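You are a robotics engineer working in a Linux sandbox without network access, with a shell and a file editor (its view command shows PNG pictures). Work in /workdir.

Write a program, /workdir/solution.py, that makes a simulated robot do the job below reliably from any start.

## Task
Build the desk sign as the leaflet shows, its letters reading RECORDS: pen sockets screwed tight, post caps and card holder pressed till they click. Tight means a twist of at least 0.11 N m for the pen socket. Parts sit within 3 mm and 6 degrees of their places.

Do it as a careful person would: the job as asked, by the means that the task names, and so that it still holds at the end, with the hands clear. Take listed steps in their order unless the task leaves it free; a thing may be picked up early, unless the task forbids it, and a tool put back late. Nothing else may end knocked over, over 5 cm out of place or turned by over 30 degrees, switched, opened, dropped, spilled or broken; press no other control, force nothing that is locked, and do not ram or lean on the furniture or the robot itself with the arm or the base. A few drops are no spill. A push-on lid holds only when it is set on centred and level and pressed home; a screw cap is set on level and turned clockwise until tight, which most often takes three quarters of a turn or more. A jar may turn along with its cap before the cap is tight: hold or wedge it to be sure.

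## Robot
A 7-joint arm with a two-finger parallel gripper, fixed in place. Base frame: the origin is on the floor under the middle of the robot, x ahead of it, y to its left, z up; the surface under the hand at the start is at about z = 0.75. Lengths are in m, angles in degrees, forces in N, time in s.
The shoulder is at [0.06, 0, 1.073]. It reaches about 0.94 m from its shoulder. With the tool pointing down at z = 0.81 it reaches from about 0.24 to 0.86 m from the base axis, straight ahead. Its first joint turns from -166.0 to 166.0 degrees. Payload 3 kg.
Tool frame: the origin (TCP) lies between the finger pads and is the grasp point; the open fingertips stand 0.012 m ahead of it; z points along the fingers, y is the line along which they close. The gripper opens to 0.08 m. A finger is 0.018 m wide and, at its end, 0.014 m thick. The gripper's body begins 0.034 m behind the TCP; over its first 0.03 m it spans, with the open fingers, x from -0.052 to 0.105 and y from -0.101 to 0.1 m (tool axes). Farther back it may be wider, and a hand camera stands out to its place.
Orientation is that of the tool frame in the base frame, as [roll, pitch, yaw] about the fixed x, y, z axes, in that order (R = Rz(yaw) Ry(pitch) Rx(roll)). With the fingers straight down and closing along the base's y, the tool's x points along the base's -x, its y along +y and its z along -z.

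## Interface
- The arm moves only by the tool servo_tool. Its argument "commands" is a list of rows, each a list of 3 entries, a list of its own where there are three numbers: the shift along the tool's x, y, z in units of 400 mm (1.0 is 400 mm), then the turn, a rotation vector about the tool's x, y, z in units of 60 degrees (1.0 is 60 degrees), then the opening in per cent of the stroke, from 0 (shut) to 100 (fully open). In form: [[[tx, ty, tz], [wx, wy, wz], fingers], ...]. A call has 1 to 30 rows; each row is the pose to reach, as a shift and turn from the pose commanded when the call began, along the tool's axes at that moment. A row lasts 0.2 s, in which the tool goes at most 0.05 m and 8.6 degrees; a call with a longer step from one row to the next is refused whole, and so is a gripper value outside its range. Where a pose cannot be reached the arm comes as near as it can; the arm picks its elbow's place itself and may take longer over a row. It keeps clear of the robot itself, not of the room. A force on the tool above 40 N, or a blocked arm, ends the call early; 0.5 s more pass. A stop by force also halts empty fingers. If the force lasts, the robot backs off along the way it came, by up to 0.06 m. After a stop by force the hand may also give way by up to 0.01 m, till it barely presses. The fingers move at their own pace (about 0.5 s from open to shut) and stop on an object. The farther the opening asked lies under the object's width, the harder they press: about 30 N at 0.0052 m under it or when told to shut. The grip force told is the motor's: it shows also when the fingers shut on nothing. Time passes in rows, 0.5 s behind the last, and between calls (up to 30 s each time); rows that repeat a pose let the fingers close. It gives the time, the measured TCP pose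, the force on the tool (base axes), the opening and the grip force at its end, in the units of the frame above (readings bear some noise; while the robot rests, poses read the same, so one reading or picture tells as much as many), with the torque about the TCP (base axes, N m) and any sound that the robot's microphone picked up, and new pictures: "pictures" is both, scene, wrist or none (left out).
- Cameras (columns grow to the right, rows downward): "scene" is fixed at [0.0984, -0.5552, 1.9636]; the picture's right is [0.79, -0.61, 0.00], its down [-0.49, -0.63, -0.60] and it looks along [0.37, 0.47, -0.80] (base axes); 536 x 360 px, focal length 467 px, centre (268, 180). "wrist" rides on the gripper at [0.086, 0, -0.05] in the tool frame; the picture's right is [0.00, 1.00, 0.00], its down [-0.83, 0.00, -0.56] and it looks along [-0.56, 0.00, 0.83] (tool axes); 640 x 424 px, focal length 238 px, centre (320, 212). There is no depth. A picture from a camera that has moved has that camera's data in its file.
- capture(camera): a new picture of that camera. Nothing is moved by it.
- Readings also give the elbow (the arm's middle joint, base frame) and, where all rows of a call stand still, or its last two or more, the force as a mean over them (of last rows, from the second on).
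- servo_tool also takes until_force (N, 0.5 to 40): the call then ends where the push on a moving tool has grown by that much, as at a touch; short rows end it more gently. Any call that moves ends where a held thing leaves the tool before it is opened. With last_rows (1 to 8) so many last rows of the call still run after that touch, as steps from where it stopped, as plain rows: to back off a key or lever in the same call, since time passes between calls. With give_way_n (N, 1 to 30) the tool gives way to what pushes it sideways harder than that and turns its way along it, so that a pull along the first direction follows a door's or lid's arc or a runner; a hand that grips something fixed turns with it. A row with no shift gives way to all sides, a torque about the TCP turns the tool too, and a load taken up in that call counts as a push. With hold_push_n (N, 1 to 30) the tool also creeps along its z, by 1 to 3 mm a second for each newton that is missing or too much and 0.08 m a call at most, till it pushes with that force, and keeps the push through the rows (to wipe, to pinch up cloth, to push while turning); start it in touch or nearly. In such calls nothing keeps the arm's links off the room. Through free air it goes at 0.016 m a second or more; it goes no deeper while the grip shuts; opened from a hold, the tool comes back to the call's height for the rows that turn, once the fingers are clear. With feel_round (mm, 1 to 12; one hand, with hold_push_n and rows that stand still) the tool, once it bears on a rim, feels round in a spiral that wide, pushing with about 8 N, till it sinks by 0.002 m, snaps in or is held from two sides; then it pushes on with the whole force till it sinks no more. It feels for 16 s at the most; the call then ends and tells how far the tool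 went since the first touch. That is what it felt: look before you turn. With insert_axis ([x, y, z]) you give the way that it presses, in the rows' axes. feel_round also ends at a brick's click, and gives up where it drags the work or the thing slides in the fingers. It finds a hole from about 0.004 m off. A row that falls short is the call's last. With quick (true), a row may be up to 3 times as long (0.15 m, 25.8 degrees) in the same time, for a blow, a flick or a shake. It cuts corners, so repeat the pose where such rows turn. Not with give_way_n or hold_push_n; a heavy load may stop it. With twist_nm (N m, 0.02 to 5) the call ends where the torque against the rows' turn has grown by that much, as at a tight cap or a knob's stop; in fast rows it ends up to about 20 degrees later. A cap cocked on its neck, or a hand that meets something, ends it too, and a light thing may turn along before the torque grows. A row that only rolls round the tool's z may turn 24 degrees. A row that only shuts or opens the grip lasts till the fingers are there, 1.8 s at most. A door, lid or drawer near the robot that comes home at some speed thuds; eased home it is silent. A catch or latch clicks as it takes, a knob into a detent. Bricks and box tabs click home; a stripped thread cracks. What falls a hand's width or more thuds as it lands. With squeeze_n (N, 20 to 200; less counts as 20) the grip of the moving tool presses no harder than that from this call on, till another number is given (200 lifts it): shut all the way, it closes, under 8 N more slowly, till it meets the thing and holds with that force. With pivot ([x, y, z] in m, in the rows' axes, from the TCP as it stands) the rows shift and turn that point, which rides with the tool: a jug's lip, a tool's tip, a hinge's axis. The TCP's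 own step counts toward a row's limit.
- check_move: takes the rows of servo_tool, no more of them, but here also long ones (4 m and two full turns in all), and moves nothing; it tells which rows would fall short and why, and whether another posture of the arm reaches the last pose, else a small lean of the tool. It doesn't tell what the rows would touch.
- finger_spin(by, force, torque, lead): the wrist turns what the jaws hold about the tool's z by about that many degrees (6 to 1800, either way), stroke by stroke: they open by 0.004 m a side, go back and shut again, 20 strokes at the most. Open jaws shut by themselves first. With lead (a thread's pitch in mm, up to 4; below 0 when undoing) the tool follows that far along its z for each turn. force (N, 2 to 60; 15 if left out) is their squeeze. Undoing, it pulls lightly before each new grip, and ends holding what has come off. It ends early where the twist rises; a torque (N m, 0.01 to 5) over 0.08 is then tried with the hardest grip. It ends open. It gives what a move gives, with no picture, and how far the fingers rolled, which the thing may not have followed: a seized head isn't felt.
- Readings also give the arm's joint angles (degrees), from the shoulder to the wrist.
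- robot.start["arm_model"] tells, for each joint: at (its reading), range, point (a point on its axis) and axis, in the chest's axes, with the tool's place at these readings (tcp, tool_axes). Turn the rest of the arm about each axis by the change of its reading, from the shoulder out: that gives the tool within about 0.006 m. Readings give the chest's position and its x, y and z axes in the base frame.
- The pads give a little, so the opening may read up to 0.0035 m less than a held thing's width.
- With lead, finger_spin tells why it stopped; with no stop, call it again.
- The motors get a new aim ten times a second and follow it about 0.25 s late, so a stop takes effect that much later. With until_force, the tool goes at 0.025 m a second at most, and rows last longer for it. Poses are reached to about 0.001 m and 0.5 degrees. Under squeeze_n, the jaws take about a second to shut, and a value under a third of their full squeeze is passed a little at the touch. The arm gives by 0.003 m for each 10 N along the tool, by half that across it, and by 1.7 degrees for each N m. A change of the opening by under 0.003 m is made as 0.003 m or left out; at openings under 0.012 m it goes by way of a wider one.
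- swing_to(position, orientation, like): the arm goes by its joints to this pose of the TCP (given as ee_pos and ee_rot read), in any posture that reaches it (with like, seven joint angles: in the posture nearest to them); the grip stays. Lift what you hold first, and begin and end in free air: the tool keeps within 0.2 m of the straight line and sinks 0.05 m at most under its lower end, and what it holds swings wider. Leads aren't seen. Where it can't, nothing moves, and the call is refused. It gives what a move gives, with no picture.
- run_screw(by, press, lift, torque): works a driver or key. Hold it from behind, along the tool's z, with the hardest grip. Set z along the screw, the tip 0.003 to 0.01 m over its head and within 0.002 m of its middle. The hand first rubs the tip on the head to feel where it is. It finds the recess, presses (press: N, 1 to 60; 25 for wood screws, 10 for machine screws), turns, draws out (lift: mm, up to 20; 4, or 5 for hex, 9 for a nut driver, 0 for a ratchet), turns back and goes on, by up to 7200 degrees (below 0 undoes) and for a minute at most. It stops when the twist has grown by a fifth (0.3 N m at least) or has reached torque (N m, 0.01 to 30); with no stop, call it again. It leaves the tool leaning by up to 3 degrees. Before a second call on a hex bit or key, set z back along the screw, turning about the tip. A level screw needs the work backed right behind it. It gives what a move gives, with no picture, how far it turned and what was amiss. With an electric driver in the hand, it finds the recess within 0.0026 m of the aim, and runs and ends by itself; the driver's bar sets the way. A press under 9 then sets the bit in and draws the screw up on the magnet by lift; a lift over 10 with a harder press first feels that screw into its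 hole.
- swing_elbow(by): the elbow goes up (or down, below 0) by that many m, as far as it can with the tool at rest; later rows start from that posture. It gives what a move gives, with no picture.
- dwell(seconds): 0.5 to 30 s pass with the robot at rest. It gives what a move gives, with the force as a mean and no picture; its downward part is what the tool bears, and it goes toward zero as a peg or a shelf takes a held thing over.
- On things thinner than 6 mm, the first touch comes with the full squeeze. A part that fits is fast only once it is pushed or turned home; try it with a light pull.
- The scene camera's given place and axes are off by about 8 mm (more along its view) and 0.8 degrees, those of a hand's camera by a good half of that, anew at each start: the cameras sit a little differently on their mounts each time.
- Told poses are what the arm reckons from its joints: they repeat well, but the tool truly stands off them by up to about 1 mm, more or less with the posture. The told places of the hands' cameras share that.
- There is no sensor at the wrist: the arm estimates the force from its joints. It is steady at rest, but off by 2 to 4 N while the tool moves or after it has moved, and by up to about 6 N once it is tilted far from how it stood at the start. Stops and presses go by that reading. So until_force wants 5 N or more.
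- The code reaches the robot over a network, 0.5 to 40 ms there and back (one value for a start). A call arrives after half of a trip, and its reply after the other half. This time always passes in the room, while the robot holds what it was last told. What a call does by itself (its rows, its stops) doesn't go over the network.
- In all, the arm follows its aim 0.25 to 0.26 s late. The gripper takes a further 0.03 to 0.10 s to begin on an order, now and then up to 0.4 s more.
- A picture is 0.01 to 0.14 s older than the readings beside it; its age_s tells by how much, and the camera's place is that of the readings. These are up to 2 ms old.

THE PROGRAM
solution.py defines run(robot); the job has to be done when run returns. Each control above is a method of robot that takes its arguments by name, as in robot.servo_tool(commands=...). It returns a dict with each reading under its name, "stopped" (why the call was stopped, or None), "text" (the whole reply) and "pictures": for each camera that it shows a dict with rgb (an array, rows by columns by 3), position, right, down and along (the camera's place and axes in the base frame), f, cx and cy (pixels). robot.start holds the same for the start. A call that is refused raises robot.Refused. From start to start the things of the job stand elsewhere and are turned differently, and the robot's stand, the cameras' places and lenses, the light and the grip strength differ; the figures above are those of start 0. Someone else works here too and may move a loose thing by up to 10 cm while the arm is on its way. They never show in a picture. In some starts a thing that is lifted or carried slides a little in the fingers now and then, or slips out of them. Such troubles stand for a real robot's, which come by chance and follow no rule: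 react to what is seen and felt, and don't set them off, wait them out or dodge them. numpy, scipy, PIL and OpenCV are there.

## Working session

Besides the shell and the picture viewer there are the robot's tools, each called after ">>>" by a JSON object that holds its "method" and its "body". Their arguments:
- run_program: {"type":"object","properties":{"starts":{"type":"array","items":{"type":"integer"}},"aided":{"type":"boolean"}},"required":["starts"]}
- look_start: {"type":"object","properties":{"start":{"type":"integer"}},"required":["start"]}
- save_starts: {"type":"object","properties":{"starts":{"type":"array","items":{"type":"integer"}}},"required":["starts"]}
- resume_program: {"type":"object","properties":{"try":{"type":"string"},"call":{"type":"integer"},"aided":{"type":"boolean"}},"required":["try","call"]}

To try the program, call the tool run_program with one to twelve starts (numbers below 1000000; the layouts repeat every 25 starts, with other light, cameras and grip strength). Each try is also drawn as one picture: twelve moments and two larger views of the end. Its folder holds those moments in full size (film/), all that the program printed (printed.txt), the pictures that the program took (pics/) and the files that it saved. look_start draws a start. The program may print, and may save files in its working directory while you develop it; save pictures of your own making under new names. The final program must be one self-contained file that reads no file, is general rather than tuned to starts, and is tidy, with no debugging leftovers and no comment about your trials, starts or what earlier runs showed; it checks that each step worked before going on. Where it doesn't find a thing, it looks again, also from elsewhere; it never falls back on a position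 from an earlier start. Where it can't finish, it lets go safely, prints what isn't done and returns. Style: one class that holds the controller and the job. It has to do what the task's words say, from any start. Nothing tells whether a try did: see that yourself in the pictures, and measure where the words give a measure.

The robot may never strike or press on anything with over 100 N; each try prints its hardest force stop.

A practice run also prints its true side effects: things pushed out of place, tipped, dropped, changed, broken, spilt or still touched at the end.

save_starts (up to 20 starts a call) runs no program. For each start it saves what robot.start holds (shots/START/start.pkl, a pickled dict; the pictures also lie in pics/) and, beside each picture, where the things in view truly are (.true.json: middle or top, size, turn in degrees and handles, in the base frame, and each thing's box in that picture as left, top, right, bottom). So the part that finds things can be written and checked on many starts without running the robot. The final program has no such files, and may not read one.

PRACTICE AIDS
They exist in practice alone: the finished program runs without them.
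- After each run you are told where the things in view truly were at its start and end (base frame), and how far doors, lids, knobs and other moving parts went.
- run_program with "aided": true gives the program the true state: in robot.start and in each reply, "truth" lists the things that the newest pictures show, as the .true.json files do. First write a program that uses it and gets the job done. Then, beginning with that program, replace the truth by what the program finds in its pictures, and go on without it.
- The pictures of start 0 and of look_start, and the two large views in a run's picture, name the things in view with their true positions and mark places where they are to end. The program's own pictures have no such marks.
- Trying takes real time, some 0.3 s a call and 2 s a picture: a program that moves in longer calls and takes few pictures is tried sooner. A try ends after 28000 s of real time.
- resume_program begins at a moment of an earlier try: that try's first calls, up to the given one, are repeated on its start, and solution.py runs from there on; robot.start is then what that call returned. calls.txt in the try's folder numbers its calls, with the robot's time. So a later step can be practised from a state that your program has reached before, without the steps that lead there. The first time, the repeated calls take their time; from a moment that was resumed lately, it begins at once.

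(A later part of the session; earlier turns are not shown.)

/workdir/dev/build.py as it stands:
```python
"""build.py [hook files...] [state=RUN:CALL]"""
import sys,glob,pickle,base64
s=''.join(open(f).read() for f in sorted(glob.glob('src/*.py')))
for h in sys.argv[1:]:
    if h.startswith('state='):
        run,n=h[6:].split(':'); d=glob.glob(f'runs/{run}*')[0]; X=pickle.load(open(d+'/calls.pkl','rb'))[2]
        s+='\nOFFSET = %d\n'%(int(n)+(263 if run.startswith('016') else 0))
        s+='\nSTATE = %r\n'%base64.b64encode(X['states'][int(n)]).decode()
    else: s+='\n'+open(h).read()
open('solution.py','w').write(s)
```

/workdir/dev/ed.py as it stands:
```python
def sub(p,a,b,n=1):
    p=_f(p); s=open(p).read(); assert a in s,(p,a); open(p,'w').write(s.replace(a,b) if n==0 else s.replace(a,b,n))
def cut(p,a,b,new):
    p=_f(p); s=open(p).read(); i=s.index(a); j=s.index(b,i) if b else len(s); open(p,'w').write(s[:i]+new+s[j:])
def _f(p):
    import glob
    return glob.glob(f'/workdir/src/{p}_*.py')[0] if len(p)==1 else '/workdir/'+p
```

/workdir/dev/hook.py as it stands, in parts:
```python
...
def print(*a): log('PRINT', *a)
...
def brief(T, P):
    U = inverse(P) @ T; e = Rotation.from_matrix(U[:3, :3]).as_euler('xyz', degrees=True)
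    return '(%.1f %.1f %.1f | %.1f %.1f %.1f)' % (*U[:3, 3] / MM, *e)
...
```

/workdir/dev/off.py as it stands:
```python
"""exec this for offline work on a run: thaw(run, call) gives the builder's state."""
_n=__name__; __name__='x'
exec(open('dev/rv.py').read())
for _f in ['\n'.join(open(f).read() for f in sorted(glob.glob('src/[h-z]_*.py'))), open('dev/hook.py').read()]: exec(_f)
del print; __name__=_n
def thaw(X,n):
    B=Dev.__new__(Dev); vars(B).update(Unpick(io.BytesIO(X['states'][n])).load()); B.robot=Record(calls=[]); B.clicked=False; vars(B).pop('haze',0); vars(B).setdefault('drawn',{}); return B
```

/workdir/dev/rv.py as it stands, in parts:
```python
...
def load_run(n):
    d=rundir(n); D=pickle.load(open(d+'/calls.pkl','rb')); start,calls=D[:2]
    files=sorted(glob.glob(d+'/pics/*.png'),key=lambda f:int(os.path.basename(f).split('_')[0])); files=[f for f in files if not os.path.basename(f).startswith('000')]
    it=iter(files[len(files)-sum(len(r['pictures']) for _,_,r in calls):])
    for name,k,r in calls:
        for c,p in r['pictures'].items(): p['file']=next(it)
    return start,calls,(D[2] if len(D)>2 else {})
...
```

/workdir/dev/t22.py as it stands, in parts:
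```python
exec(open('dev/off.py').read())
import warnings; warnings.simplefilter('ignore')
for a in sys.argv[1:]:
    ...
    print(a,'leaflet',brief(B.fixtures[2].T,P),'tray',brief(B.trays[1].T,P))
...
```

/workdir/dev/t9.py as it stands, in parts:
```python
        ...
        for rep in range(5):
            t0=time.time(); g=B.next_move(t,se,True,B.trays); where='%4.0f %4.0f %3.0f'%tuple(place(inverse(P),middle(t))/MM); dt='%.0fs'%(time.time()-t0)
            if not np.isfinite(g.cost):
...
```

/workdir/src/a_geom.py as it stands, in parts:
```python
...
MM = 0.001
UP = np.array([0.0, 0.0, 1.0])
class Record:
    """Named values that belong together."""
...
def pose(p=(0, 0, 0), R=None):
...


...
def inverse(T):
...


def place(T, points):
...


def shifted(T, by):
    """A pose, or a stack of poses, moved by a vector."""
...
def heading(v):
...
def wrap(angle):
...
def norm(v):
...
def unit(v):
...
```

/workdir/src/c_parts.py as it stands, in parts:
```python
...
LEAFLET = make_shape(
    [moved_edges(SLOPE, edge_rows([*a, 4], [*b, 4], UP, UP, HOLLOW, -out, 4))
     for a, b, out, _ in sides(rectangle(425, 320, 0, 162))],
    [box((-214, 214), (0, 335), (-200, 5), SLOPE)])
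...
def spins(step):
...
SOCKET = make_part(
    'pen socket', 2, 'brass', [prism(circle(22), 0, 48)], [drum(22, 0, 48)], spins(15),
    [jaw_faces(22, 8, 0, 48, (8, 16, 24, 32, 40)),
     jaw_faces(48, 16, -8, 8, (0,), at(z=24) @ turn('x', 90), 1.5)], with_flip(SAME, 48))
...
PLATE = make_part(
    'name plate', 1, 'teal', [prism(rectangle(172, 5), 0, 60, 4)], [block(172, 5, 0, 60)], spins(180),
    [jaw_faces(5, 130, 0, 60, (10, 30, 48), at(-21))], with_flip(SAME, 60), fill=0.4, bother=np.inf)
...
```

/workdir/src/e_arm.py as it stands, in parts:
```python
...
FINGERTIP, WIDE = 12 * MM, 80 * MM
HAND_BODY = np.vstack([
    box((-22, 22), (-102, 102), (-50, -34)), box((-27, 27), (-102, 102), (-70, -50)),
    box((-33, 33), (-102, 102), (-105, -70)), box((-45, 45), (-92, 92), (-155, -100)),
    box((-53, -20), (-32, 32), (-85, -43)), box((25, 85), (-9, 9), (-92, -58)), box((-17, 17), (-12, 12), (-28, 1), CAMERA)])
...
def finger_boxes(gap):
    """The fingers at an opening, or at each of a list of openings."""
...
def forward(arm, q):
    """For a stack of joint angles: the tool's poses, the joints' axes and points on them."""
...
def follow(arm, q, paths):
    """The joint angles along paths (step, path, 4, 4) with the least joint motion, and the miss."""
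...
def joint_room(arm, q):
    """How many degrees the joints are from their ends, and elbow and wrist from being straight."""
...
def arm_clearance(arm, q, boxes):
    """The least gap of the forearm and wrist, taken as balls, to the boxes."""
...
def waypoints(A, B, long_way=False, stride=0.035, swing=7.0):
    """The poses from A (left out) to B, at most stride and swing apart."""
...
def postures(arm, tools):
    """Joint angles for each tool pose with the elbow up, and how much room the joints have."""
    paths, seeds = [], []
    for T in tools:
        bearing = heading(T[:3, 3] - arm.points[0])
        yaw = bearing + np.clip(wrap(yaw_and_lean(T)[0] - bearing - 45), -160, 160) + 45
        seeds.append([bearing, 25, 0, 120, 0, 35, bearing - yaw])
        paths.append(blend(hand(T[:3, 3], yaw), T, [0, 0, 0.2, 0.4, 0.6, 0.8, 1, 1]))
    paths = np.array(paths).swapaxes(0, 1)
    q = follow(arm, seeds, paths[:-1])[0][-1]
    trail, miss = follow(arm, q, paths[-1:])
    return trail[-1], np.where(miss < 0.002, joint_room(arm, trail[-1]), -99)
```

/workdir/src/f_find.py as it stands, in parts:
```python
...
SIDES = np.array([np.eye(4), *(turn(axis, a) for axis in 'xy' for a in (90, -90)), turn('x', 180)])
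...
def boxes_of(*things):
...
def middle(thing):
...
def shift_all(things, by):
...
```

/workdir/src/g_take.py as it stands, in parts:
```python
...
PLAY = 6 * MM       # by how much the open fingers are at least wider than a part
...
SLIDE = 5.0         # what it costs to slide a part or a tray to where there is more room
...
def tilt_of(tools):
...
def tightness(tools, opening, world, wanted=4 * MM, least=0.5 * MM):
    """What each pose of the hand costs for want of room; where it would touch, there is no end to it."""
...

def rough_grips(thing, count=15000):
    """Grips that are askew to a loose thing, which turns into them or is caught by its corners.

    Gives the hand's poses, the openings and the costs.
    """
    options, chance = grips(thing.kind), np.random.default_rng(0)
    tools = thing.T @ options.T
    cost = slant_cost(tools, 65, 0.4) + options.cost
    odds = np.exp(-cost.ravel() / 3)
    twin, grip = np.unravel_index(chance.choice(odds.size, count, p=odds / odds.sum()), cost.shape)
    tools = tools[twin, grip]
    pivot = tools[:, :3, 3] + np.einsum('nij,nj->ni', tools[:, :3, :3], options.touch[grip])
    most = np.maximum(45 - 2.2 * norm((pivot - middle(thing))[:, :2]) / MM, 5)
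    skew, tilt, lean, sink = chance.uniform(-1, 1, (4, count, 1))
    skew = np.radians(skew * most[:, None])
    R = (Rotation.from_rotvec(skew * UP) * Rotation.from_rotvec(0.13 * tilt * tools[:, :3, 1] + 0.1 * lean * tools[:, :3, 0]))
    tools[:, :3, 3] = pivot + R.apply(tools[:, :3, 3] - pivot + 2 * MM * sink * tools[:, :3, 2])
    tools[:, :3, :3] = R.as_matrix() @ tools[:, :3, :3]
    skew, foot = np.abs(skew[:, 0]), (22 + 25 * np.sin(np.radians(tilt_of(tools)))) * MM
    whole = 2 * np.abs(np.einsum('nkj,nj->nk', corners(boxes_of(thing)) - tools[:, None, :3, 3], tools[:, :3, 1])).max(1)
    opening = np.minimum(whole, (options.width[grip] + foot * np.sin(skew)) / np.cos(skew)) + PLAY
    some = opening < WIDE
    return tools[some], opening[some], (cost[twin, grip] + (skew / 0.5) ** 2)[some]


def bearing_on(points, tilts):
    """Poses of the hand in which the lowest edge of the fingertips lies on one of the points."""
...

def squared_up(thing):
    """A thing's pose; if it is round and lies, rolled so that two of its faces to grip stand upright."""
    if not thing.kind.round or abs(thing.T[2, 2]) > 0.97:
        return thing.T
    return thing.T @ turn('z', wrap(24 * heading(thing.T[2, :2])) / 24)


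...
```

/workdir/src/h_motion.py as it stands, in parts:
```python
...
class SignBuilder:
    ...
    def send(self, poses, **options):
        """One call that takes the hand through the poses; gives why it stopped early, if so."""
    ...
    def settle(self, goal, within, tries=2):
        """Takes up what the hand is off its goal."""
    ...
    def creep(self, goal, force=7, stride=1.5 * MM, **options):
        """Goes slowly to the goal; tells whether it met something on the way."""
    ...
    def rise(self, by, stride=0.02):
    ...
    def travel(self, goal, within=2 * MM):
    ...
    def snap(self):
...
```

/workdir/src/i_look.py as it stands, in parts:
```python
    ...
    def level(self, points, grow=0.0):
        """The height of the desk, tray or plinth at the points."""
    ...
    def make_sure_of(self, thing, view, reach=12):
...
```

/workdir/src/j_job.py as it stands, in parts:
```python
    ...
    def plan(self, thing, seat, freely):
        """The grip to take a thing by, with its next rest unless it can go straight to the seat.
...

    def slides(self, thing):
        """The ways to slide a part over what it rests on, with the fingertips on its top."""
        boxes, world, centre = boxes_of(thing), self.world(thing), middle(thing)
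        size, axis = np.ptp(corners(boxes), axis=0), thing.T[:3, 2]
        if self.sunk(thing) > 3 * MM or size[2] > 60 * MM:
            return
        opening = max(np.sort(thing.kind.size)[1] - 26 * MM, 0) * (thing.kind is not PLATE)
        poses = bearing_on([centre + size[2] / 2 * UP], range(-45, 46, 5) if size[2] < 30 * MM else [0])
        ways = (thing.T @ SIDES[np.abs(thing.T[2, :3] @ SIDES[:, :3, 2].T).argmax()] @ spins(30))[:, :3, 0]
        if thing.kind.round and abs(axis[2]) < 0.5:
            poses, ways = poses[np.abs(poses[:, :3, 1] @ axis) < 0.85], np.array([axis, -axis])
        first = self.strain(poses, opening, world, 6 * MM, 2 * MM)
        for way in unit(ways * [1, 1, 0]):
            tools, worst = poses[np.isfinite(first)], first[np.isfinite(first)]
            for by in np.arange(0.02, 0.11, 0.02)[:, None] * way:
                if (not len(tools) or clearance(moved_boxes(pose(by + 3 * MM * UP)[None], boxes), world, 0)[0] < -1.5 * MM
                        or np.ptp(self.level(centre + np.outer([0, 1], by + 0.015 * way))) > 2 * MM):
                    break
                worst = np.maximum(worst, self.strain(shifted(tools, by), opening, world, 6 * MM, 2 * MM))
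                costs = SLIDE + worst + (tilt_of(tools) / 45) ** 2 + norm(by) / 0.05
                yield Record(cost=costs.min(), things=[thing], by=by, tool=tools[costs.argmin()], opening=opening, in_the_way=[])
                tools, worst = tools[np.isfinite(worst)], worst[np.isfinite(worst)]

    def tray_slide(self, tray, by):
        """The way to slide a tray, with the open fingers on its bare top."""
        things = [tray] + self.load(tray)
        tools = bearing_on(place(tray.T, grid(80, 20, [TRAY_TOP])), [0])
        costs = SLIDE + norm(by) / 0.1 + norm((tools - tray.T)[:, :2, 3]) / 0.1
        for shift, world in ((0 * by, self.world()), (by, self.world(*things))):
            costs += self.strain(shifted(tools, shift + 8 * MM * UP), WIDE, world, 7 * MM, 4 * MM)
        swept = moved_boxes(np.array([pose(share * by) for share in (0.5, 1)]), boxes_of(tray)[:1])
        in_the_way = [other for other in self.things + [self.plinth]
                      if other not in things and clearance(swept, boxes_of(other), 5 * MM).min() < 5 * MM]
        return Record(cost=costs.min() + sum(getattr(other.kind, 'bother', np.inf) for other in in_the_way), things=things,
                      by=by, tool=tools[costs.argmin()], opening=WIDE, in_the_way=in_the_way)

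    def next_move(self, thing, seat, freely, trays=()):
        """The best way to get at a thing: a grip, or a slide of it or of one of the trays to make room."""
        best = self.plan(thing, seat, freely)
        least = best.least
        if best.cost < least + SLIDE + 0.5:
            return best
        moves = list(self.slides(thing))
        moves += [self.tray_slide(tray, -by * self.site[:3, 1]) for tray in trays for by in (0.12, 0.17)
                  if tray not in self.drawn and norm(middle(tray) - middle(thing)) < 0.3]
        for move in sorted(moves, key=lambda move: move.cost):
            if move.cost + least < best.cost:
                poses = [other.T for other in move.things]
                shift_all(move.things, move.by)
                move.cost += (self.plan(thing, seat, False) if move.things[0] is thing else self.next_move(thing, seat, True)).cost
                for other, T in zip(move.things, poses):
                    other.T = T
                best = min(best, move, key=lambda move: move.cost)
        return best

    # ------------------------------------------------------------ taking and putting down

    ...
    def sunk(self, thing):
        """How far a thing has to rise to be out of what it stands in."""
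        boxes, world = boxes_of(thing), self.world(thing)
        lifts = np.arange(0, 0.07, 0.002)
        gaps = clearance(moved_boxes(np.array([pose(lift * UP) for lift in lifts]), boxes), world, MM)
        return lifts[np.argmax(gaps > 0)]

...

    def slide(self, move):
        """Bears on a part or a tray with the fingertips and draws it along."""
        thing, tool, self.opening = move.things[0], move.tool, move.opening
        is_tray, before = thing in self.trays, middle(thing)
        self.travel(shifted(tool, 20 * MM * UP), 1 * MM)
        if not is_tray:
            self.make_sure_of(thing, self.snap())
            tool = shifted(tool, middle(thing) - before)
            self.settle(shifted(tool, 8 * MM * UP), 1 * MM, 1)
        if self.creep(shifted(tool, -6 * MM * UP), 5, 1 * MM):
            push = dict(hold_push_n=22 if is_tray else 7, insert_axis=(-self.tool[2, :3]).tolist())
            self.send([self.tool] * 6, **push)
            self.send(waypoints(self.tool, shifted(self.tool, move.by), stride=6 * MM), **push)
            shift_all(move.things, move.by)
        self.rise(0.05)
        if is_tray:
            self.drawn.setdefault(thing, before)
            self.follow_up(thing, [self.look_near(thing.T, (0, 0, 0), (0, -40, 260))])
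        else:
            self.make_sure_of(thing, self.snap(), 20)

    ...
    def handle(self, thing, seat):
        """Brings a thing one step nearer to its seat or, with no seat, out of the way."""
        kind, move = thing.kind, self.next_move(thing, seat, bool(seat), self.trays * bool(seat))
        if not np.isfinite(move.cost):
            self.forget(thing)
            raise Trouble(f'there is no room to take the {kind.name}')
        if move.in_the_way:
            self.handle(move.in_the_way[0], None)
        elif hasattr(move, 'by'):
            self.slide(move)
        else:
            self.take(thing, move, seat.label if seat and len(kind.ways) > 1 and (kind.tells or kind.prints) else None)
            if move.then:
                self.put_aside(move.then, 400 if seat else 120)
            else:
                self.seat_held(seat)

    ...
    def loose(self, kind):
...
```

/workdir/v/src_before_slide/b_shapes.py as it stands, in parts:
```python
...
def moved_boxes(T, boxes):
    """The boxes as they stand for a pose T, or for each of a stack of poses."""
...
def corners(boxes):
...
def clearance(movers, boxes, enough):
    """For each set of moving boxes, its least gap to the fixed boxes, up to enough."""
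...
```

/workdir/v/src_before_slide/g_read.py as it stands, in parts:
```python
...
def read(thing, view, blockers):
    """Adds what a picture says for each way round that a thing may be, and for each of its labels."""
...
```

```bash
cd /workdir && cat > /tmp/e3.py <<'EOF'
exec(open('dev/ed.py').read())
sub('src/g_take.py','''    most = np.maximum(45 - 2.2 * norm((pivot - middle(thing))[:, :2]) / MM, 5)
    skew, tilt, lean, sink = chance.uniform(-1, 1, (4, count, 1))
    skew = np.radians(skew * most[:, None])
''','''    lever = norm((pivot - middle(thing))[:, :2])
    skew, tilt, lean, sink = chance.uniform(-1, 1, (4, count, 1))
    skew = np.radians(skew * (50 - 0.5 * lever[:, None] / MM))
''')
sub('src/g_take.py','(cost[twin, grip] + (skew / 0.5) ** 2)[some]','(cost[twin, grip] + (skew / 0.5) ** 2 * (1 + lever / (8 * MM)))[some]')
sub('src/g_take.py','count=15000','count=25000')
cut('j','        opening = max(np.sort(thing.kind.size)[1] - 26','    def tray_slide(','''        opening = max(np.sort(thing.kind.size)[1] - 26 * MM, 0) * (thing.kind is not PLATE)
        rolls = thing.kind.round and abs(axis[2]) < 0.5
        tops = centre + size[2] / 2 * UP + np.outer([0, -0.25, 0.25], axis * [1, 1, 0] * thing.kind.size[2])
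        poses = bearing_on(np.unique(tops.round(3), axis=0), range(-45, 46, 5) if size[2] < 30 * MM else [0])
        ways = (thing.T @ SIDES[np.abs(thing.T[2, :3] @ SIDES[:, :3, 2].T).argmax()] @ spins(30))[:, :3, 0]
        if rolls:
            poses, ways = poses[np.abs(poses[:, :3, 1] @ axis) < 0.85], np.array([axis, -axis])

        def room(by):
            return clearance(moved_boxes(pose(by + 3 * MM * UP)[None], boxes), world, 0)[0]

        def strain(tools, by):
            return self.strain(shifted(tools, by + 3 * MM * UP), opening, world, 7 * MM, 2 * MM)
        first = strain(poses, 0)
        for way in unit(ways * [1, 1, 0]):
            tools, worst = poses[np.isfinite(first)], first[np.isfinite(first)]
            for by in np.arange(0.02, 0.11, 0.02)[:, None] * way:
                if (not len(tools) or room(by) < room(0) - 1.5 * MM
                        or np.ptp(self.level(centre + np.outer([0, 1], by + 0.015 * way))) > 2 * MM):
                    break
                worst = np.maximum(worst, strain(tools, by))
                costs = SLIDE + worst + (tilt_of(tools) / 45) ** 2 + (norm(by) + norm((tools[:, :3, 3] - centre)[:, :2])) / 0.05
                yield Record(cost=costs.min(), things=[thing], by=by, tool=tools[costs.argmin()], opening=opening, in_the_way=[])
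                tools, worst = tools[np.isfinite(worst)], worst[np.isfinite(worst)]

''')
EOF
python /tmp/e3.py; OMP_NUM_THREADS=1 python dev/t22.py 025_start35:60 025_start40:174
```

```text
025_start35:60 leaflet (-10.8 155.2 0.0 | -0.0 -0.0 -0.1) tray (326.8 -103.7 -0.0 | -0.0 0.0 -0.1)
  socket [252. 192.  11.] axis 119 gap 0.6
   plan 21.7 False ['pen socket'] (258.3 174.1 22.1 | -164.5 14.5 -57.0) open 28
   slide 7.4 [ 10. -17.   0.] (245.6 203.1 37.0 | -180.0 35.0 -75.1) then 14.3
   slide 7.5 [-10.  17.  -0.] (257.7 182.1 37.0 | -180.0 35.0 -90.1) then inf
   slide 7.8 [ 19. -35.   0.] (245.6 203.1 37.0 | -180.0 35.0 -75.1) then 12.5
   slide inf [-19.  35.  -0.] (257.7 182.1 37.0 | -180.0 35.0 -90.1) then inf
   slide inf [ 29. -52.   0.] (257.7 182.1 37.0 | -180.0 35.0 -90.1) then 12.2
   2s
  socket [221. 172.  11.] axis 24 gap -8.1
   plan inf
   0s
025_start40:174 leaflet (-17.6 148.7 0.1 | -0.0 0.0 -0.1) tray (330.1 -103.1 -0.0 | -0.0 0.0 2.4)
  socket [222. 198.  11.] axis 40 gap 0.3
   plan inf
   1s
```

```bash
cd /workdir && cat > dev/t23.py <<'EOF'
exec(open('dev/off.py').read())
import warnings; warnings.simplefilter('ignore')
r=np.random.default_rng(0)
for a in sys.argv[1:]:
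    run,n=a.split(':'); start,calls,X=load_run(run); B=thaw(X,int(n)); P=B.site; B.missing=lambda k:0
    t=min(B.loose(SOCKET),key=lambda t:place(inverse(P),middle(t))[0]); B.things=[o for o in B.things if o.kind is not SOCKET or o is t]
    world=B.world(t); axis=t.T[:3,2]*np.sign((inverse(P)@t.T)[0,2]); c=middle(t); P0=heading(P[:3,0])
    def build(Q,mode):
        R=(Rotation.from_euler('z',Q[:,:1]+P0,degrees=True)*Rotation.from_euler('x',Q[:,2:3],degrees=True)*Rotation.from_euler('y',180-Q[:,1:2],degrees=True)).as_matrix()
        T=np.tile(np.eye(4),(len(Q),1,1)); T[:,:3,:3]=R
        if mode=='grip':
            T[:,:3,3]=c+Q[:,3:4]*MM*axis-R[:,:,2]*Q[:,4:5]*MM; ax=np.abs(T[:,:3,1]@axis); op=(22+30*ax)/np.sqrt(1-ax**2+1e-6)*MM+PLAY
        else:
            op=np.zeros(len(Q)); cs=np.array([(x,y,12) for x in(-9,9) for y in(-14,14)])*MM; w=np.einsum('nij,kj->nki',R,cs); low=w[np.arange(len(Q)),w[...,2].argmin(1)]
            T[:,:3,3]=c+Q[:,3:4]*MM*axis+11*MM*UP-low
        return T,op
    def marg(Q,mode):
        T,op=build(Q,mode); q,sp=postures(B.arm,T)
        m={'fing':clearance(moved_boxes(T,finger_boxes(np.minimum(op,.08))),world,.02)/MM+1,'body':clearance(moved_boxes(T,HAND_BODY),world,.02)/MM,'ik':np.where(sp>-90,sp,-10-norm((forward(B.arm,q)[0]-T)[:,:3,3])/MM)-2,'arm':arm_clearance(B.arm,q,world)/MM-5,'open':(.08-op)/MM}
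        return T,op,m
    for mode in ('grip','bear'):
        LO,HI=np.array([0,-60,-25,-18,-2]),np.array([360,60,25,20,9]); Q=r.uniform(LO,HI,(2500,5)); sc=np.array([20,12,8,6,4.])
        for it in range(7):
            T,op,m=marg(Q,mode); v=np.min(list(m.values()),0); o=np.argsort(-v)
            if it<6: el=Q[o[:60 if it<3 else 15]]; Q=np.vstack([el,np.clip(el[r.integers(len(el),size=600)]+r.normal(size=(600,5))*sc*.65**it,LO,HI)])
        k=o[0]; print(a,mode,'%.1f'%v[k],'yaw tilt lean d back',np.round(Q[k]),'open %.0f'%(op[k]/MM),{n:round(float(x[k])) for n,x in m.items()},flush=True)
EOF
OMP_NUM_THREADS=1 python dev/t23.py 025_start35:60 025_start40:174
```

```text
025_start35:60 grip 0.2 yaw tilt lean d back [350.   0.  12.   7.   9.] open 52 {'fing': 0, 'body': 1, 'ik': 6, 'arm': 58, 'open': 28}
025_start35:60 bear 20.0 yaw tilt lean d back [107.  31.  -7.  18.   5.] open 0 {'fing': 21, 'body': 20, 'ik': 22, 'arm': 61, 'open': 80}
025_start40:174 grip -3.6 yaw tilt lean d back [ 0. -6. 15. -6.  9.] open 58 {'fing': -3, 'body': -4, 'ik': 0, 'arm': 49, 'open': 22}
025_start40:174 bear 20.0 yaw tilt lean d back [300. -48.   6.   5.   1.] open 0 {'fing': 21, 'body': 20, 'ik': 20, 'arm': 28, 'open': 80}
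```

```bash
cd /workdir && cat > /tmp/e4.py <<'EOF'
exec(open('dev/ed.py').read())
cut('j','    def slides(self, thing):','    def tray_slide(','''    def slides(self, thing):
        """The ways to slide a part over what it rests on."""
        boxes, world, centre = boxes_of(thing), self.world(thing), middle(thing)
        if self.sunk(thing) > 3 * MM or np.ptp(corners(boxes)[:, 2]) > 60 * MM:
            return
        opening = max(np.sort(thing.kind.size)[1] - 26 * MM, 0) * (thing.kind is not PLATE)

        def room(by):
            return clearance(moved_boxes(pose(by + 3 * MM * UP)[None], boxes), world, 0)[0]

        def strain(tools, by):
            return self.strain(shifted(tools, by + 3 * MM * UP), opening, world, 7 * MM, 2 * MM)

        for poses, ways, rakes in sliding_holds(thing):
            first = strain(poses, 0) + (tilt_of(poses) / 45) ** 2 + norm((poses[:, :3, 3] - centre)[:, :2]) / 0.05
            for way in ways:
                tools, costs = poses, first
                for by in np.arange(0.02, 0.11, 0.02)[:, None] * way:
                    tools, costs = tools[np.isfinite(costs)], costs[np.isfinite(costs)]
                    if (not len(tools) or room(by) < room(0) - 1.5 * MM
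                            or np.ptp(self.level(centre + np.outer([0, 1], by + 0.015 * way))) > 2 * MM):
                        break
                    costs = costs + 0.4 + strain(tools, by) / 3
                    yield Record(cost=SLIDE + costs.min(), things=[thing], by=by, tool=tools[costs.argmin()],
                                 opening=opening, rakes=rakes, in_the_way=[])

''')
sub('j',"by=by, tool=tools[costs.argmin()], opening=WIDE, in_the_way=in_the_way)","by=by, tool=tools[costs.argmin()], opening=WIDE, rakes=False, in_the_way=in_the_way)")
sub('src/g_take.py','''def squared_up(thing):''','''def sliding_holds(thing):
    """Poses of the hand to slide a part by, each lot with its directions and whether it rakes.

    The fingertips bear on the part's top or, across the axis of one that would roll, rake it from behind.
    """
    boxes, axis = boxes_of(thing), thing.T[:3, 2]
    height = np.ptp(corners(boxes)[:, 2])
    lies, tilts = abs(axis[2]) < 0.5, range(-50, 51, 5) if height < 40 * MM else [0]
    spine = middle(thing) + np.outer([0, -9 * MM, 9 * MM] if lies else [0], axis * [1, 1, 0])
    poses = bearing_on(spine + height / 2 * UP, tilts)
    if not (thing.kind.round and lies):
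        ways = (thing.T @ SIDES[np.abs(thing.T[2, :3] @ SIDES[:, :3, 2].T).argmax()] @ spins(30))[:, :3, 0]
        yield poses, unit(ways * [1, 1, 0]), False
        return
    yield poses[np.abs(poses[:, :3, 1] @ axis) < 0.85], unit(np.outer([1, -1], axis * [1, 1, 0])), False
    for way in unit(np.cross([axis, -axis], UP)):
        poses = bearing_on(np.vstack([spine - (height / 2 + back * MM) * way for back in range(3, 20, 4)]), tilts)
        poses = poses[np.abs(poses[:, :3, 1] @ axis) > 0.95]
        gaps = clearance(moved_boxes(poses, finger_boxes(0)), boxes, 6 * MM)
        yield poses[(gaps > 2 * MM) & (gaps < 6 * MM)], [way], True


def squared_up(thing):''')
cut('j','    def slide(self, move):','        self.rise(0.05)\n        if is_tray','''    def slide(self, move):
        """Draws a part or a tray along with the fingertips."""
        thing, tool, self.opening = move.things[0], move.tool, move.opening
        is_tray, before = thing in self.trays, middle(thing)
        self.travel(shifted(tool, 25 * MM * UP), 1 * MM)
        if not is_tray:
            self.make_sure_of(thing, self.snap())
            tool = shifted(tool, middle(thing) - before)
        self.settle(shifted(tool, 15 * MM * UP), 1 * MM, 1)
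        if move.rakes:
            self.creep(tool, 9, 3 * MM)
            self.creep(shifted(self.tool, move.by + 4 * MM * unit(move.by)), 12, 3 * MM)
            shift_all(move.things, move.by)
        elif self.creep(shifted(tool, -6 * MM * UP), 5, 1 * MM):
            push = dict(hold_push_n=22 if is_tray else 7, insert_axis=(-self.tool[2, :3]).tolist())
            self.send([self.tool] * 6, **push)
            self.send(waypoints(self.tool, shifted(self.tool, move.by), stride=6 * MM), **push)
            shift_all(move.things, move.by)
''')
EOF
python /tmp/e4.py; OMP_NUM_THREADS=1 python dev/t22.py 025_start35:60 025_start40:174;  OMP_NUM_THREADS=1 python dev/t9.py 10 15
```

```text
025_start35:60 leaflet (-10.8 155.2 0.0 | -0.0 -0.0 -0.1) tray (326.8 -103.7 -0.0 | -0.0 0.0 -0.1)
  socket [252. 192.  11.] axis 119 gap 0.6
   plan 21.7 False ['pen socket'] (258.3 174.1 22.1 | -164.5 14.5 -57.0) open 28
   slide 7.9 [ 10. -17.   0.] (251.7 191.5 36.8 | -180.0 40.0 -90.1) then 14.3
   slide 8.5 [ 19. -35.   0.] (256.1 187.5 36.5 | -180.0 25.0 -90.1) then 12.5
   slide 8.9 [ 29. -52.   0.] (256.1 187.5 36.5 | -180.0 25.0 -90.1) then 12.2
   slide inf [-10.  17.  -0.] (251.7 194.1 36.7 | -180.0 30.0 -90.1) then inf
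   slide inf [ 39. -70.   0.] (256.1 187.5 36.5 | -180.0 25.0 -90.1) then 11.3
   2s
  socket [221. 172.  11.] axis 24 gap -8.1
   plan inf
   0s
025_start40:174 leaflet (-17.6 148.7 0.1 | -0.0 0.0 -0.1) tray (330.1 -103.1 -0.0 | -0.0 0.0 2.4)
  socket [222. 198.  11.] axis 40 gap 0.3
   plan inf
   1s
10 pen socket  252  192  11 slide tray [  -0. -120.] tilt 0 27.2 6s
10 pen socket  252  192  11 slide it [ 29. -52.] tilt 25 20.7 2s
10 pen socket  281  140  11 cost 11.9/5.0 open 28 aside tilt 15 1s
10 pen socket  221  172  11 NO ROOM (199.5 162.0 10.9 | 90.0 0.0 113.8) 0s
15 pen socket  322  204  11 slide tray [   0. -120.] tilt 0 27.3 9s
15 pen socket  322  204  11 slide it [ 30. -52.] tilt 35 21.1 3s
15 pen socket  353  153  11 cost 13.1/5.0 open 54 aside tilt 30 2s
15 pen socket  222  197  11 NO ROOM (203.9 181.8 10.9 | 90.0 0.0 130.0) 1s
```

```bash
cd /workdir && cat > dev/t24.py <<'EOF'
exec(open('dev/off.py').read())
import warnings; warnings.simplefilter('ignore')
for a in sys.argv[1:]:
    run,n=a.split(':'); start,calls,X=load_run(run); B=thaw(X,int(n)); P=B.site; B.missing=lambda k:0
    t=min(B.loose(SOCKET),key=lambda t:place(inverse(P),middle(t))[0]); B.things=[o for o in B.things if o.kind is not SOCKET or o is t]
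    world=B.world(t); print(a,'sunk',B.sunk(t))
    for poses,ways,rakes in sliding_holds(t):
        T=shifted(poses,3*MM*UP); ti=tightness(T,0,world,7*MM,2*MM); st=B.strain(T,0,world,7*MM,2*MM)
        print(len(poses),rakes,np.round(np.array(ways)@P[:3,:3],1).tolist(),np.isfinite(ti).sum(),np.isfinite(st).sum(),st.min(),[[round(clearance(moved_boxes(pose(w*d+3*MM*UP)[None],boxes_of(t)),world,0)[0]/MM,1) for d in (0,.02,.04)] for w in ways])
EOF
OMP_NUM_THREADS=1 python dev/t24.py 025_start35:60 025_start40:174
```

```text
025_start35:60 sunk 0.03
1008 False [[0.9, 0.4, 0.0], [-0.9, -0.4, -0.0]] 83 2 3.4258770915608507 [[np.float64(-8.1), np.float64(0.0), np.float64(0.0)], [np.float64(-8.1), np.float64(-14.8), np.float64(-14.8)]]
264 True [[0.4, -0.9, 0.0]] 0 0 inf [[np.float64(-8.1), np.float64(0.0), np.float64(0.0)]]
264 True [[-0.4, 0.9, -0.0]] 75 20 0.0 [[np.float64(-8.1), np.float64(-16.2), np.float64(-24.3)]]
025_start40:174 sunk 0.002
1008 False [[0.8, 0.6, -0.0], [-0.8, -0.6, 0.0]] 58 0 inf [[np.float64(0.0), np.float64(0.0), np.float64(0.0)], [np.float64(0.0), np.float64(-15.0), np.float64(-27.1)]]
260 True [[0.6, -0.8, 0.0]] 0 0 inf [[np.float64(0.0), np.float64(0.0), np.float64(0.0)]]
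260 True [[-0.6, 0.8, -0.0]] 61 15 0.0 [[np.float64(0.0), np.float64(-12.5), np.float64(-25.4)]]
```

```bash
cd /workdir && cat >> dev/t24.py <<'EOF'
    poses,ways,rakes=list(sliding_holds(t))[1]; T=shifted(poses,3*MM*UP)
    f=clearance(moved_boxes(T,finger_boxes(0)),world,.02)/MM; b=clearance(moved_boxes(T,HAND_BODY),world,.02)/MM; q,sp=postures(B.arm,T)
    for k in np.argsort(-np.minimum(f,b))[:8]: print(brief(T[k],P),round(f[k],1),round(b[k],1),round(sp[k]))
EOF
OMP_NUM_THREADS=1 python dev/t24.py 025_start35:60 025_start40:174 | grep -v np.float
```

```text
025_start35:60 sunk 0.03
(221.9 193.5 28.7 | 180.0 -45.0 119.9) -1.8 13.8 -21
(221.3 194.6 28.9 | -180.0 40.0 -60.1) -2.3 0.1 -17
(221.3 194.6 28.9 | 180.0 -40.0 119.9) -2.3 3.9 -17
(221.6 193.2 28.8 | -180.0 30.0 -60.1) -2.4 6.1 -99
(221.4 193.3 28.7 | 180.0 -45.0 104.9) -2.5 13.9 -45
(220.6 195.8 28.9 | -180.0 35.0 -60.1) -2.8 8.9 1
(221.0 196.1 28.5 | 180.0 -50.0 119.9) -2.8 15.5 -21
(221.1 194.6 28.9 | 180.0 -40.0 104.9) -3.2 4.1 -38
025_start40:174 sunk 0.002
(215.6 219.7 28.9 | 180.0 40.0 -45.2) -2.0 -2.2 -99
(214.9 221.0 28.5 | -180.0 -50.0 134.8) -3.0 -1.6 -99
(211.6 223.5 28.5 | -180.0 -50.0 119.8) -5.4 -5.5 11
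(212.3 224.0 28.5 | -180.0 -50.0 134.8) -5.6 -5.1 -99
(213.1 222.8 28.9 | 180.0 40.0 -45.2) -4.6 -5.7 -99
(215.4 219.6 28.9 | 180.0 40.0 -60.2) -1.9 -5.9 -12
(209.2 212.7 28.7 | -180.0 -45.0 119.8) -7.7 -7.1 19
(216.5 218.8 28.7 | -180.0 -45.0 134.8) -1.3 -8.0 -99
```

```bash
cd /workdir && cat > /tmp/e5.py <<'EOF'
exec(open('dev/ed.py').read())
cut('src/g_take.py','def sliding_holds(thing):','def squared_up(thing):','''def sliding_holds(thing):
    """Poses of the hand to slide a part by: each lot with its costs, its directions and whether it rakes.

    The fingertips bear on the part's top or, across the axis of one that would roll, rake it from behind.
    """
    boxes, axis = boxes_of(thing), thing.T[:3, 2]
    height = np.ptp(corners(boxes)[:, 2])
    lies, tilts = abs(axis[2]) < 0.5, range(-55, 56, 5) if height < 40 * MM else [0]
    spine = middle(thing) + np.outer(np.arange(-16, 17, 8) * MM if lies else [0], axis * [1, 1, 0])
    poses = bearing_on(spine + height / 2 * UP, tilts)
    if not (thing.kind.round and lies):
        ways = (thing.T @ SIDES[np.abs(thing.T[2, :3] @ SIDES[:, :3, 2].T).argmax()] @ spins(30))[:, :3, 0]
        yield poses, 0, unit(ways * [1, 1, 0]), False
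        return
    yield poses, 3 * (poses[:, :3, 1] @ axis) ** 8, unit(np.outer([1, -1], axis * [1, 1, 0])), False
    for way in unit(np.cross([axis, -axis], UP)):
        poses = bearing_on(np.vstack([spine + high * height * UP - back * MM * way
                                      for high in (0, 0.22) for back in np.arange(-1, 17, 3) + height / 2 / MM]), tilts)
        poses = poses[np.abs(poses[:, :3, 1] @ axis) > 0.8]
        gaps = clearance(moved_boxes(poses, finger_boxes(0)), boxes, 4 * MM)
        poses = poses[(gaps > 1.5 * MM) & (gaps < 4 * MM)]
        yield poses, 8 * (poses[:, :3, 1] @ way) ** 2, [way], True


''')
sub('j','''        for poses, ways, rakes in sliding_holds(thing):
            first = strain(poses, 0) + (tilt_of(poses) / 45) ** 2 + norm((poses[:, :3, 3] - centre)[:, :2]) / 0.05
''','''        for poses, risk, ways, rakes in sliding_holds(thing):
            lever = (poses[:, :3, 3] + FINGERTIP * poses[:, :3, 2] - centre) @ (thing.T[:3, 2] * [1, 1, 0])
            first = risk + strain(poses, 0) + (tilt_of(poses) / 45) ** 2 + (lever / 0.015) ** 2
''')
sub('j','''        boxes, world = boxes_of(thing), self.world(thing)
        lifts''','''        boxes, world = boxes_of(thing), self.world(thing, *[top for top in self.fixtures if top.kind is LEAFLET])
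        lifts''')
EOF
python /tmp/e5.py; OMP_NUM_THREADS=1 python dev/t22.py 025_start35:60 025_start40:174;  OMP_NUM_THREADS=1 python dev/t9.py 10 15
```

```text
025_start35:60 leaflet (-10.8 155.2 0.0 | -0.0 -0.0 -0.1) tray (326.8 -103.7 -0.0 | -0.0 0.0 -0.1)
  socket [252. 192.  11.] axis 119 gap 0.6
   plan 21.7 False ['pen socket'] (258.3 174.1 22.1 | -164.5 14.5 -57.0) open 28
   slide 7.8 [-10.  17.  -0.] (255.4 185.8 36.8 | -180.0 35.0 -75.1) then inf
   slide 8.0 [ 10. -17.   0.] (251.7 191.5 36.8 | -180.0 40.0 -90.1) then 14.3
   slide 8.8 [ 19. -35.   0.] (259.5 178.8 36.8 | -180.0 35.0 -90.1) then 12.5
   slide 9.3 [-19.  35.  -0.] (259.7 177.5 36.8 | -180.0 40.0 -75.1) then inf
   slide inf [ 29. -52.   0.] (259.5 178.8 36.8 | -180.0 35.0 -90.1) then 12.2
   3s
  socket [221. 172.  11.] axis 24 gap -8.1
   plan 29.1 True ['pen socket'] (225.3 166.2 17.6 | 178.5 -45.0 131.0) open 59
   1s
025_start40:174 leaflet (-17.6 148.7 0.1 | -0.0 0.0 -0.1) tray (330.1 -103.1 -0.0 | -0.0 0.0 2.4)
  socket [222. 198.  11.] axis 40 gap 0.3
   plan inf
   slide 9.3 [15. 13. -0.] (223.2 195.9 36.6 | -180.0 -45.0 119.8) then inf
   slide inf [31. 26. -0.] (223.2 195.9 36.6 | -180.0 -45.0 119.8) then inf
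   slide inf [ 13. -15.   0.] (224.7 218.5 29.9 | -180.0 -55.0 119.8) then 14.7
   2s
10 pen socket  252  192  11 slide tray [  -0. -170.] tilt 0 27.5 8s
10 pen socket  252  192  11 slide it [ 39. -70.] tilt 35 20.5 3s
10 pen socket  291  122  11 cost 10.7/5.0 open 28 aside tilt 15 2s
10 pen socket  221  172  11 slide it [  8. -18.] tilt 55 21.4 2s
10 pen socket  230  153  11 cost 12.9/5.0 open 54 aside tilt 15 2s
15 pen socket  322  204  11 slide tray [   0. -120.] tilt 0 28.6 12s
15 pen socket  322  204  11 slide it [ 20. -34.] tilt 40 22.4 4s
15 pen socket  343  170  11 cost 13.9/5.0 open 54 aside tilt 30 2s
15 pen socket  222  197  11 NO ROOM (203.9 181.8 10.9 | 90.0 0.0 130.0) 1s
```

```bash
cd /workdir && cat > dev/t24.py <<'EOF'
exec(open('dev/off.py').read())
import warnings; warnings.simplefilter('ignore')
for a in sys.argv[1:]:
    run,n=a.split(':'); start,calls,X=load_run(run); B=thaw(X,int(n)); P=B.site; B.missing=lambda k:0
    t=min(B.loose(SOCKET),key=lambda t:place(inverse(P),middle(t))[0]); B.things=[o for o in B.things if o.kind is not SOCKET or o is t]
    world=B.world(t); print(B.arm.limits)
    poses,_,ways,rakes=list(sliding_holds(t))[1]; T=shifted(poses,3*MM*UP)
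    f=clearance(moved_boxes(T,finger_boxes(0)),world,.02)/MM; b=clearance(moved_boxes(T,HAND_BODY),world,.02)/MM
    for k in np.argsort(-np.minimum(f,b))[:16]:
        for by in (0,.02):
            U=shifted(T[k:k+1],by*ways[0]); q,sp=postures(B.arm,U); up=follow(B.arm,q,[shifted(U,.05*j*UP) for j in (1,2)])[0][-1]
            print(brief(U[0],P) if not by else '   ',np.round([clearance(moved_boxes(U,finger_boxes(0)),world,.02)[0]/MM,clearance(moved_boxes(U,HAND_BODY),world,.02)[0]/MM,sp[0],joint_room(B.arm,up)[0],arm_clearance(B.arm,q,world)[0]/MM]),np.round(q[0]) if not by else '',end='\n' if by else ' ')
EOF
OMP_NUM_THREADS=1 python dev/t24.py 025_start40:174
```

```text
[[-164.  -99. -164.    6. -164.  -33. -209.]
 [ 164.   99.  164.  174.  164.  179.  119.]]
(225.6 219.2 32.9 | -180.0 -55.0 134.8) [  8.  14. -99.   2.   1.] [-33. 103.  47.  -4.   9.  77.  88.]     [ 18.  14. -99.  -1.   6.] 
(224.7 218.5 32.9 | -180.0 -55.0 119.8) [ 8.  8. 11. 26. 19.] [-41.  85.  34.  41.  29.  39.  86.]     [18. 14. 17. 30.  1.] 
(223.0 225.9 32.9 | -180.0 -55.0 164.8) [  8.  11. -99. -10. -41.] [-26. 101.  36.  20.   5.  95.  72.]     [ 18.  14. -99. -10. -32.] 
(224.4 222.5 32.9 | -180.0 -55.0 149.8) [  7.  14. -99. -10.  -8.] [-33. 100.  41.  20.   6.  82.  80.]     [ 18.  14. -99.  11. 229.] 
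(224.7 220.1 33.3 | -180.0 -50.0 134.8) [  7.   7. -99.  -7.  38.] [-55.  73.  43.  67.  13.  40.  84.]     [ 18.  20. -99.   4.  64.] 
(223.7 221.5 32.9 | -180.0 -55.0 134.8) [  6.  14. -99.  -4.  59.] [-56.  78.  47.  43.  10.  42.  82.]     [ 18.  14. -99.   3.   8.] 
(222.7 220.8 32.9 | -180.0 -55.0 119.8) [ 6.  6. 11. 26. 22.] [-42.  86.  38.  41.  23.  39.  89.]     [18. 14. 16. 29.  4.] 
(222.5 224.8 32.9 | -180.0 -55.0 149.8) [  5.  12. -99. -10. -17.] [-32. 100.  41.  20.   6.  82.  80.]     [ 18.  14. -99. -26.  12.] 
(224.0 219.6 33.3 | -180.0 -50.0 119.8) [ 7.  5.  9. 22. 39.] [-39.  85.  33.  39.  22.  40.  93.]     [ 18.  20. -24. -36.  22.] 
(224.8 219.6 33.7 | 180.0 40.0 -45.2) [  7.   5. -99. -21.  68.] [-38.  86.  33.  27.   6.  57. -86.]     [ 18.   5. -99. -14.  52.] 
(223.0 222.1 33.7 | 180.0 40.0 -30.2) [  6.   5. -99.  14.  35.] [-34.  95.  35.  20.   2.  78. -95.]     [ 18.   5. -99. -18.  44.] 
(221.2 224.6 33.7 | 180.0 40.0 -15.2) [  6.   5. -99. -10. -49.] [ -27.  101.   33.   20.    0.   94. -106.]     [ 18.   5. -99. -10. -40.] 
(223.4 223.1 33.3 | -180.0 -50.0 149.8) [  6.   5. -99. -21.   5.] [-35.  98.  40.  20.   4.  81.  82.]     [ 18.  20. -99.  20.  29.] 
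(223.7 223.9 33.3 | -180.0 -50.0 164.8) [  8.   3. -99. -10. -42.] [-28. 101.  36.  20.   3.  94.  72.]     [ 18.  19. -99. -10. -32.] 
(219.9 224.9 33.7 | 180.0 35.0 -15.2) [  5.   2. -99. -10. -52.] [ -27.  101.   31.   20.   -2.   94. -105.]     [ 18.  14. -99. -10. -44.] 
(219.5 214.1 32.9 | -180.0 -55.0 134.8) [  2.  14. -99.  -2.  33.] [-50.  79.  40.  44.  18.  47.  80.]     [ 14.  14. -99.  10.  -1.] 
```

```bash
cd /workdir && sed -i 's/    for k in np.argsort(-np.minimum(f,b))\[:16\]:/    ok=np.array([abs(wrap(yaw_and_lean(U)[0]-heading(P[:3,0])+75))<8 or abs(wrap(yaw_and_lean(U)[0]-heading(P[:3,0])-105))<8 for U in T]); print(ok.sum())\n    for k in np.argsort(-np.minimum(f,b)-100*ok)[:8]:/' dev/t24.py; OMP_NUM_THREADS=1 python dev/t24.py 025_start40:174
```

```text
[[-164.  -99. -164.    6. -164.  -33. -209.]
 [ 164.   99.  164.  174.  164.  179.  119.]]
284
(221.6 220.3 32.9 | 180.0 -55.0 104.8) [  2.  -3. -55. -49.  37.] [ -46.   82.   43.   57.   21.   15. -264.]     [ 15.  12. -55. -49.  26.] 
(221.3 221.5 33.3 | 180.0 -50.0 104.8) [  1.  -4. -47. -41.  42.] [ -43.   80.   37.   56.   18.   18. -256.]     [ 14.  10. -48. -42.  33.] 
(215.5 215.2 32.9 | 180.0 -55.0 104.8) [ -4.   0. -54. -47.  34.] [ -48.   82.   46.   62.   17.   13. -263.]     [  9.  14. -55. -49.  26.] 
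(219.7 222.6 32.9 | 180.0 -55.0 104.8) [ -0.  -5. -54. -48.  36.] [ -46.   83.   44.   57.   19.   15. -263.]     [ 13.  10. -55. -49.  27.] 
(215.1 216.4 33.3 | 180.0 -50.0 104.8) [ -5.  -1. -48. -43.  44.] [ -44.   78.   37.   60.   20.   16. -257.]     [  8.  13. -48. -42.  34.] 
(222.9 220.5 33.5 | 180.0 -45.0 104.8) [  2.  -5. -40. -35.  49.] [ -39.   78.   30.   54.   16.   22. -249.]     [ 15.   9. -43. -38.  43.] 
(222.9 220.5 33.5 | -180.0 45.0 -75.2) [  2.  -5. -31. -41.  37.] [-25. 105.  21.  -1.  18.  46. -61.]     [ 15.  -4. -36. -45.  29.] 
(214.8 217.6 33.5 | -180.0 45.0 -75.2) [-6. -5. 14. 16. 51.] [-40.  76.  30.  58.  18.  20. -70.]     [  7.  -4. -39. -48.  28.] 
```

```bash
cd /workdir && cat > /tmp/e6.py <<'EOF'
exec(open('dev/ed.py').read())
sub('e','''    trail, miss = follow(arm, q, paths[-1:])
    return trail[-1], np.where(miss < 0.002, joint_room(arm, trail[-1]), -99)''','''    (q,), miss = follow(arm, q, paths[-1:])
    q = wrap(q - arm.limits.mean(0)) + arm.limits.mean(0)
    return q, np.where(miss < 0.002, joint_room(arm, q), -99)''')
cut('j','    def next_move(self','    # ------------------------------------------------------------ taking','''    def next_move(self, thing, seat, freely, trays=(), far_sighted=False):
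        """The best way to get at a thing: a grip, or a slide of it or of one of the trays to make room.

        Far-sighted, a slide of the thing may also just make room for another.
        """
        best = self.plan(thing, seat, freely)
        least = best.least
        if best.cost < least + SLIDE + 0.5:
            return best
        moves = list(self.slides(thing))
        moves += [self.tray_slide(tray, -by * self.site[:3, 1]) for tray in trays for by in (0.12, 0.17)
                  if tray not in self.drawn and norm(middle(tray) - middle(thing)) < 0.3]
        for move in sorted(moves, key=lambda move: move.cost):
            if move.cost + least < best.cost:
                poses = [other.T for other in move.things]
                shift_all(move.things, move.by)
                last = move.things[0] is thing and not far_sighted
                move.cost += (self.plan(thing, seat, False) if last else self.next_move(thing, seat, True)).cost
                for other, T in zip(move.things, poses):
                    other.T = T
                best = min(best, move, key=lambda move: move.cost)
        return best

''')
sub('j','''        kind, move = thing.kind, self.next_move(thing, seat, bool(seat), self.trays * bool(seat))
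''','''        kind, move = thing.kind, self.next_move(thing, seat, bool(seat), self.trays * bool(seat))
        if not np.isfinite(move.cost):
            move = self.next_move(thing, seat, True, far_sighted=True)
''')
sub('dev/t9.py',"g=B.next_move(t,se,True,B.trays);","g=B.next_move(t,se,True,B.trays); g=g if np.isfinite(g.cost) else B.next_move(t,se,True,far_sighted=True);")
EOF
python /tmp/e6.py; OMP_NUM_THREADS=1 python dev/t9.py 10 &  OMP_NUM_THREADS=1 python dev/t9.py 15; wait
```

```text
10 pen socket  252  192  11 slide tray [  -0. -170.] tilt 0 27.5 9s
10 pen socket  252  192  11 slide it [ 39. -70.] tilt 35 20.5 3s
15 pen socket  322  204  11 slide tray [   0. -170.] tilt 0 28.6 13s
10 pen socket  291  122  11 cost 10.7/5.0 open 28 aside tilt 15 2s
10 pen socket  221  172  11 slide it [  8. -18.] tilt 55 21.4 2s
15 pen socket  322  204  11 cost 21.9/5.0 open 39 rough tilt 51 4s
10 pen socket  230  153  11 cost 12.9/5.0 open 54 aside tilt 15 2s
15 pen socket  222  197  11 slide it [15. 13.] tilt 50 32.3 5s
15 pen socket  238  210  11 cost 23.2/5.0 open 58 rough tilt 49 2s
```

```bash
cd /workdir && (OMP_NUM_THREADS=1 timeout 560 python dev/t9.py 1 7 12 14 16 17 > /tmp/a.txt 2>&1 & OMP_NUM_THREADS=1 timeout 560 python dev/t9.py 18 19 20 21 22 23 24 > /tmp/b.txt 2>&1; wait); cat /tmp/a.txt /tmp/b.txt
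```

```text
1 pen socket  282   47  25 cost 12.7/5.1 open 54 aside tilt 0 11s
1 pen socket  281  168  11 slide tray [  -0. -120.] tilt 0 18.6 13s
1 pen socket  281  168  11 cost 12.0/5.0 open 54 aside tilt 0 5s
1 letter -254  173  13 cost 14.2/7.0 open 22 aside tilt 15 18s
7 pen socket  266   58  24 cost 15.0/5.1 open 28 aside tilt 15 10s
7 pen socket  217   47  24 cost 11.7/5.0 open 28 aside tilt 15 5s
7 letter  -46   -6  12 NO ROOM (-67.5 -4.8 11.0 | 85.6 -27.6 89.8) 7s
12 pen socket  426   18  25 slide tray [   0. -170.] tilt 0 17.8 7s
12 pen socket  426 -152  25 cost 10.9/5.0 open 28 aside tilt 15 2s
12 pen socket  362  137  11 cost 13.5/5.0 open 54 aside tilt 30 3s
12 post cap -346  149  12 cost 11.2/0.6 open 34 rough tilt 17 2s
14 pen socket  358   12  24 cost 11.0/5.0 open 28 aside tilt 15 4s
14 pen socket  236   54  23 cost 14.5/5.0 open 54 aside tilt 15 8s
Traceback (most recent call last):
  File "/workdir/dev/t9.py", line 6, in <module>
    B=scene2(s); P=B.site; B.missing=lambda k:0
  File "<string>", line 7, in scene2
  File "<string>", line 6, in scene
FileNotFoundError: [Errno 2] No such file or directory: 'v/things16.pkl'
18 pen socket  220   14  23 cost 10.3/5.0 open 28 aside tilt 0 0s
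18 pen socket  420  179  11 slide tray [   0. -120.] tilt 0 28.1 9s
18 pen socket  420  179  11 cost 21.4/5.0 open 61 rough tilt 38 3s
18 post cap -330  161   7 slide it [19.  6.] tilt 5 6.7 4s
18 post cap -311  166   7 cost 1.2/0.1 open 31 home tilt 0 0s
18 letter -426  177   8 cost 15.7/7.8 open 32 aside tilt 15 8s
19 pen socket  352   57  24 cost 22.3/5.0 open 60 rough tilt 29 8s
19 pen socket  233  190  11 clear inkpot 33.9 then 9.9 8s
19 pen socket  233  190  11 slide tray [   0. -120.] tilt 0 27.9 8s
19 pen socket  233  190  11 slide it [  8. -39.] tilt 50 21.7 3s
19 pen socket  242  151  11 cost 12.5/5.0 open 28 aside tilt 15 3s
20 pen socket  387  202  11 cost 12.7/5.0 open 28 aside tilt 15 9s
20 pen socket  254  170  11 slide tray [  -0. -120.] tilt 0 16.7 4s
20 pen socket  254  170  11 cost 10.4/5.0 open 28 aside tilt 15 0s
21 pen socket  235  161  11 clear inkpot 22.8 then 10.3 3s
21 pen socket  235  161  11 slide tray [  -0. -120.] tilt 0 16.8 4s
21 pen socket  235  161  11 cost 10.4/5.0 open 28 aside tilt 15 0s
21 pen socket  319  211  10 cost 12.1/5.0 open 54 aside tilt 15 2s
21 post cap missing
21 inkpot -120 -180  15 cost 11.8/6.6 open 29 aside tilt 15 0s
Traceback (most recent call last):
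  File "/workdir/dev/t9.py", line 6, in <module>
    B=scene2(s); P=B.site; B.missing=lambda k:0
  File "<string>", line 7, in scene2
  File "<string>", line 6, in scene
FileNotFoundError: [Errno 2] No such file or directory: 'v/things22.pkl'
```

```bash
cd /workdir && python dev/build.py dev/hook.py && python -c "import ast;ast.parse(open('solution.py').read())"
```

```text
(no output)
```

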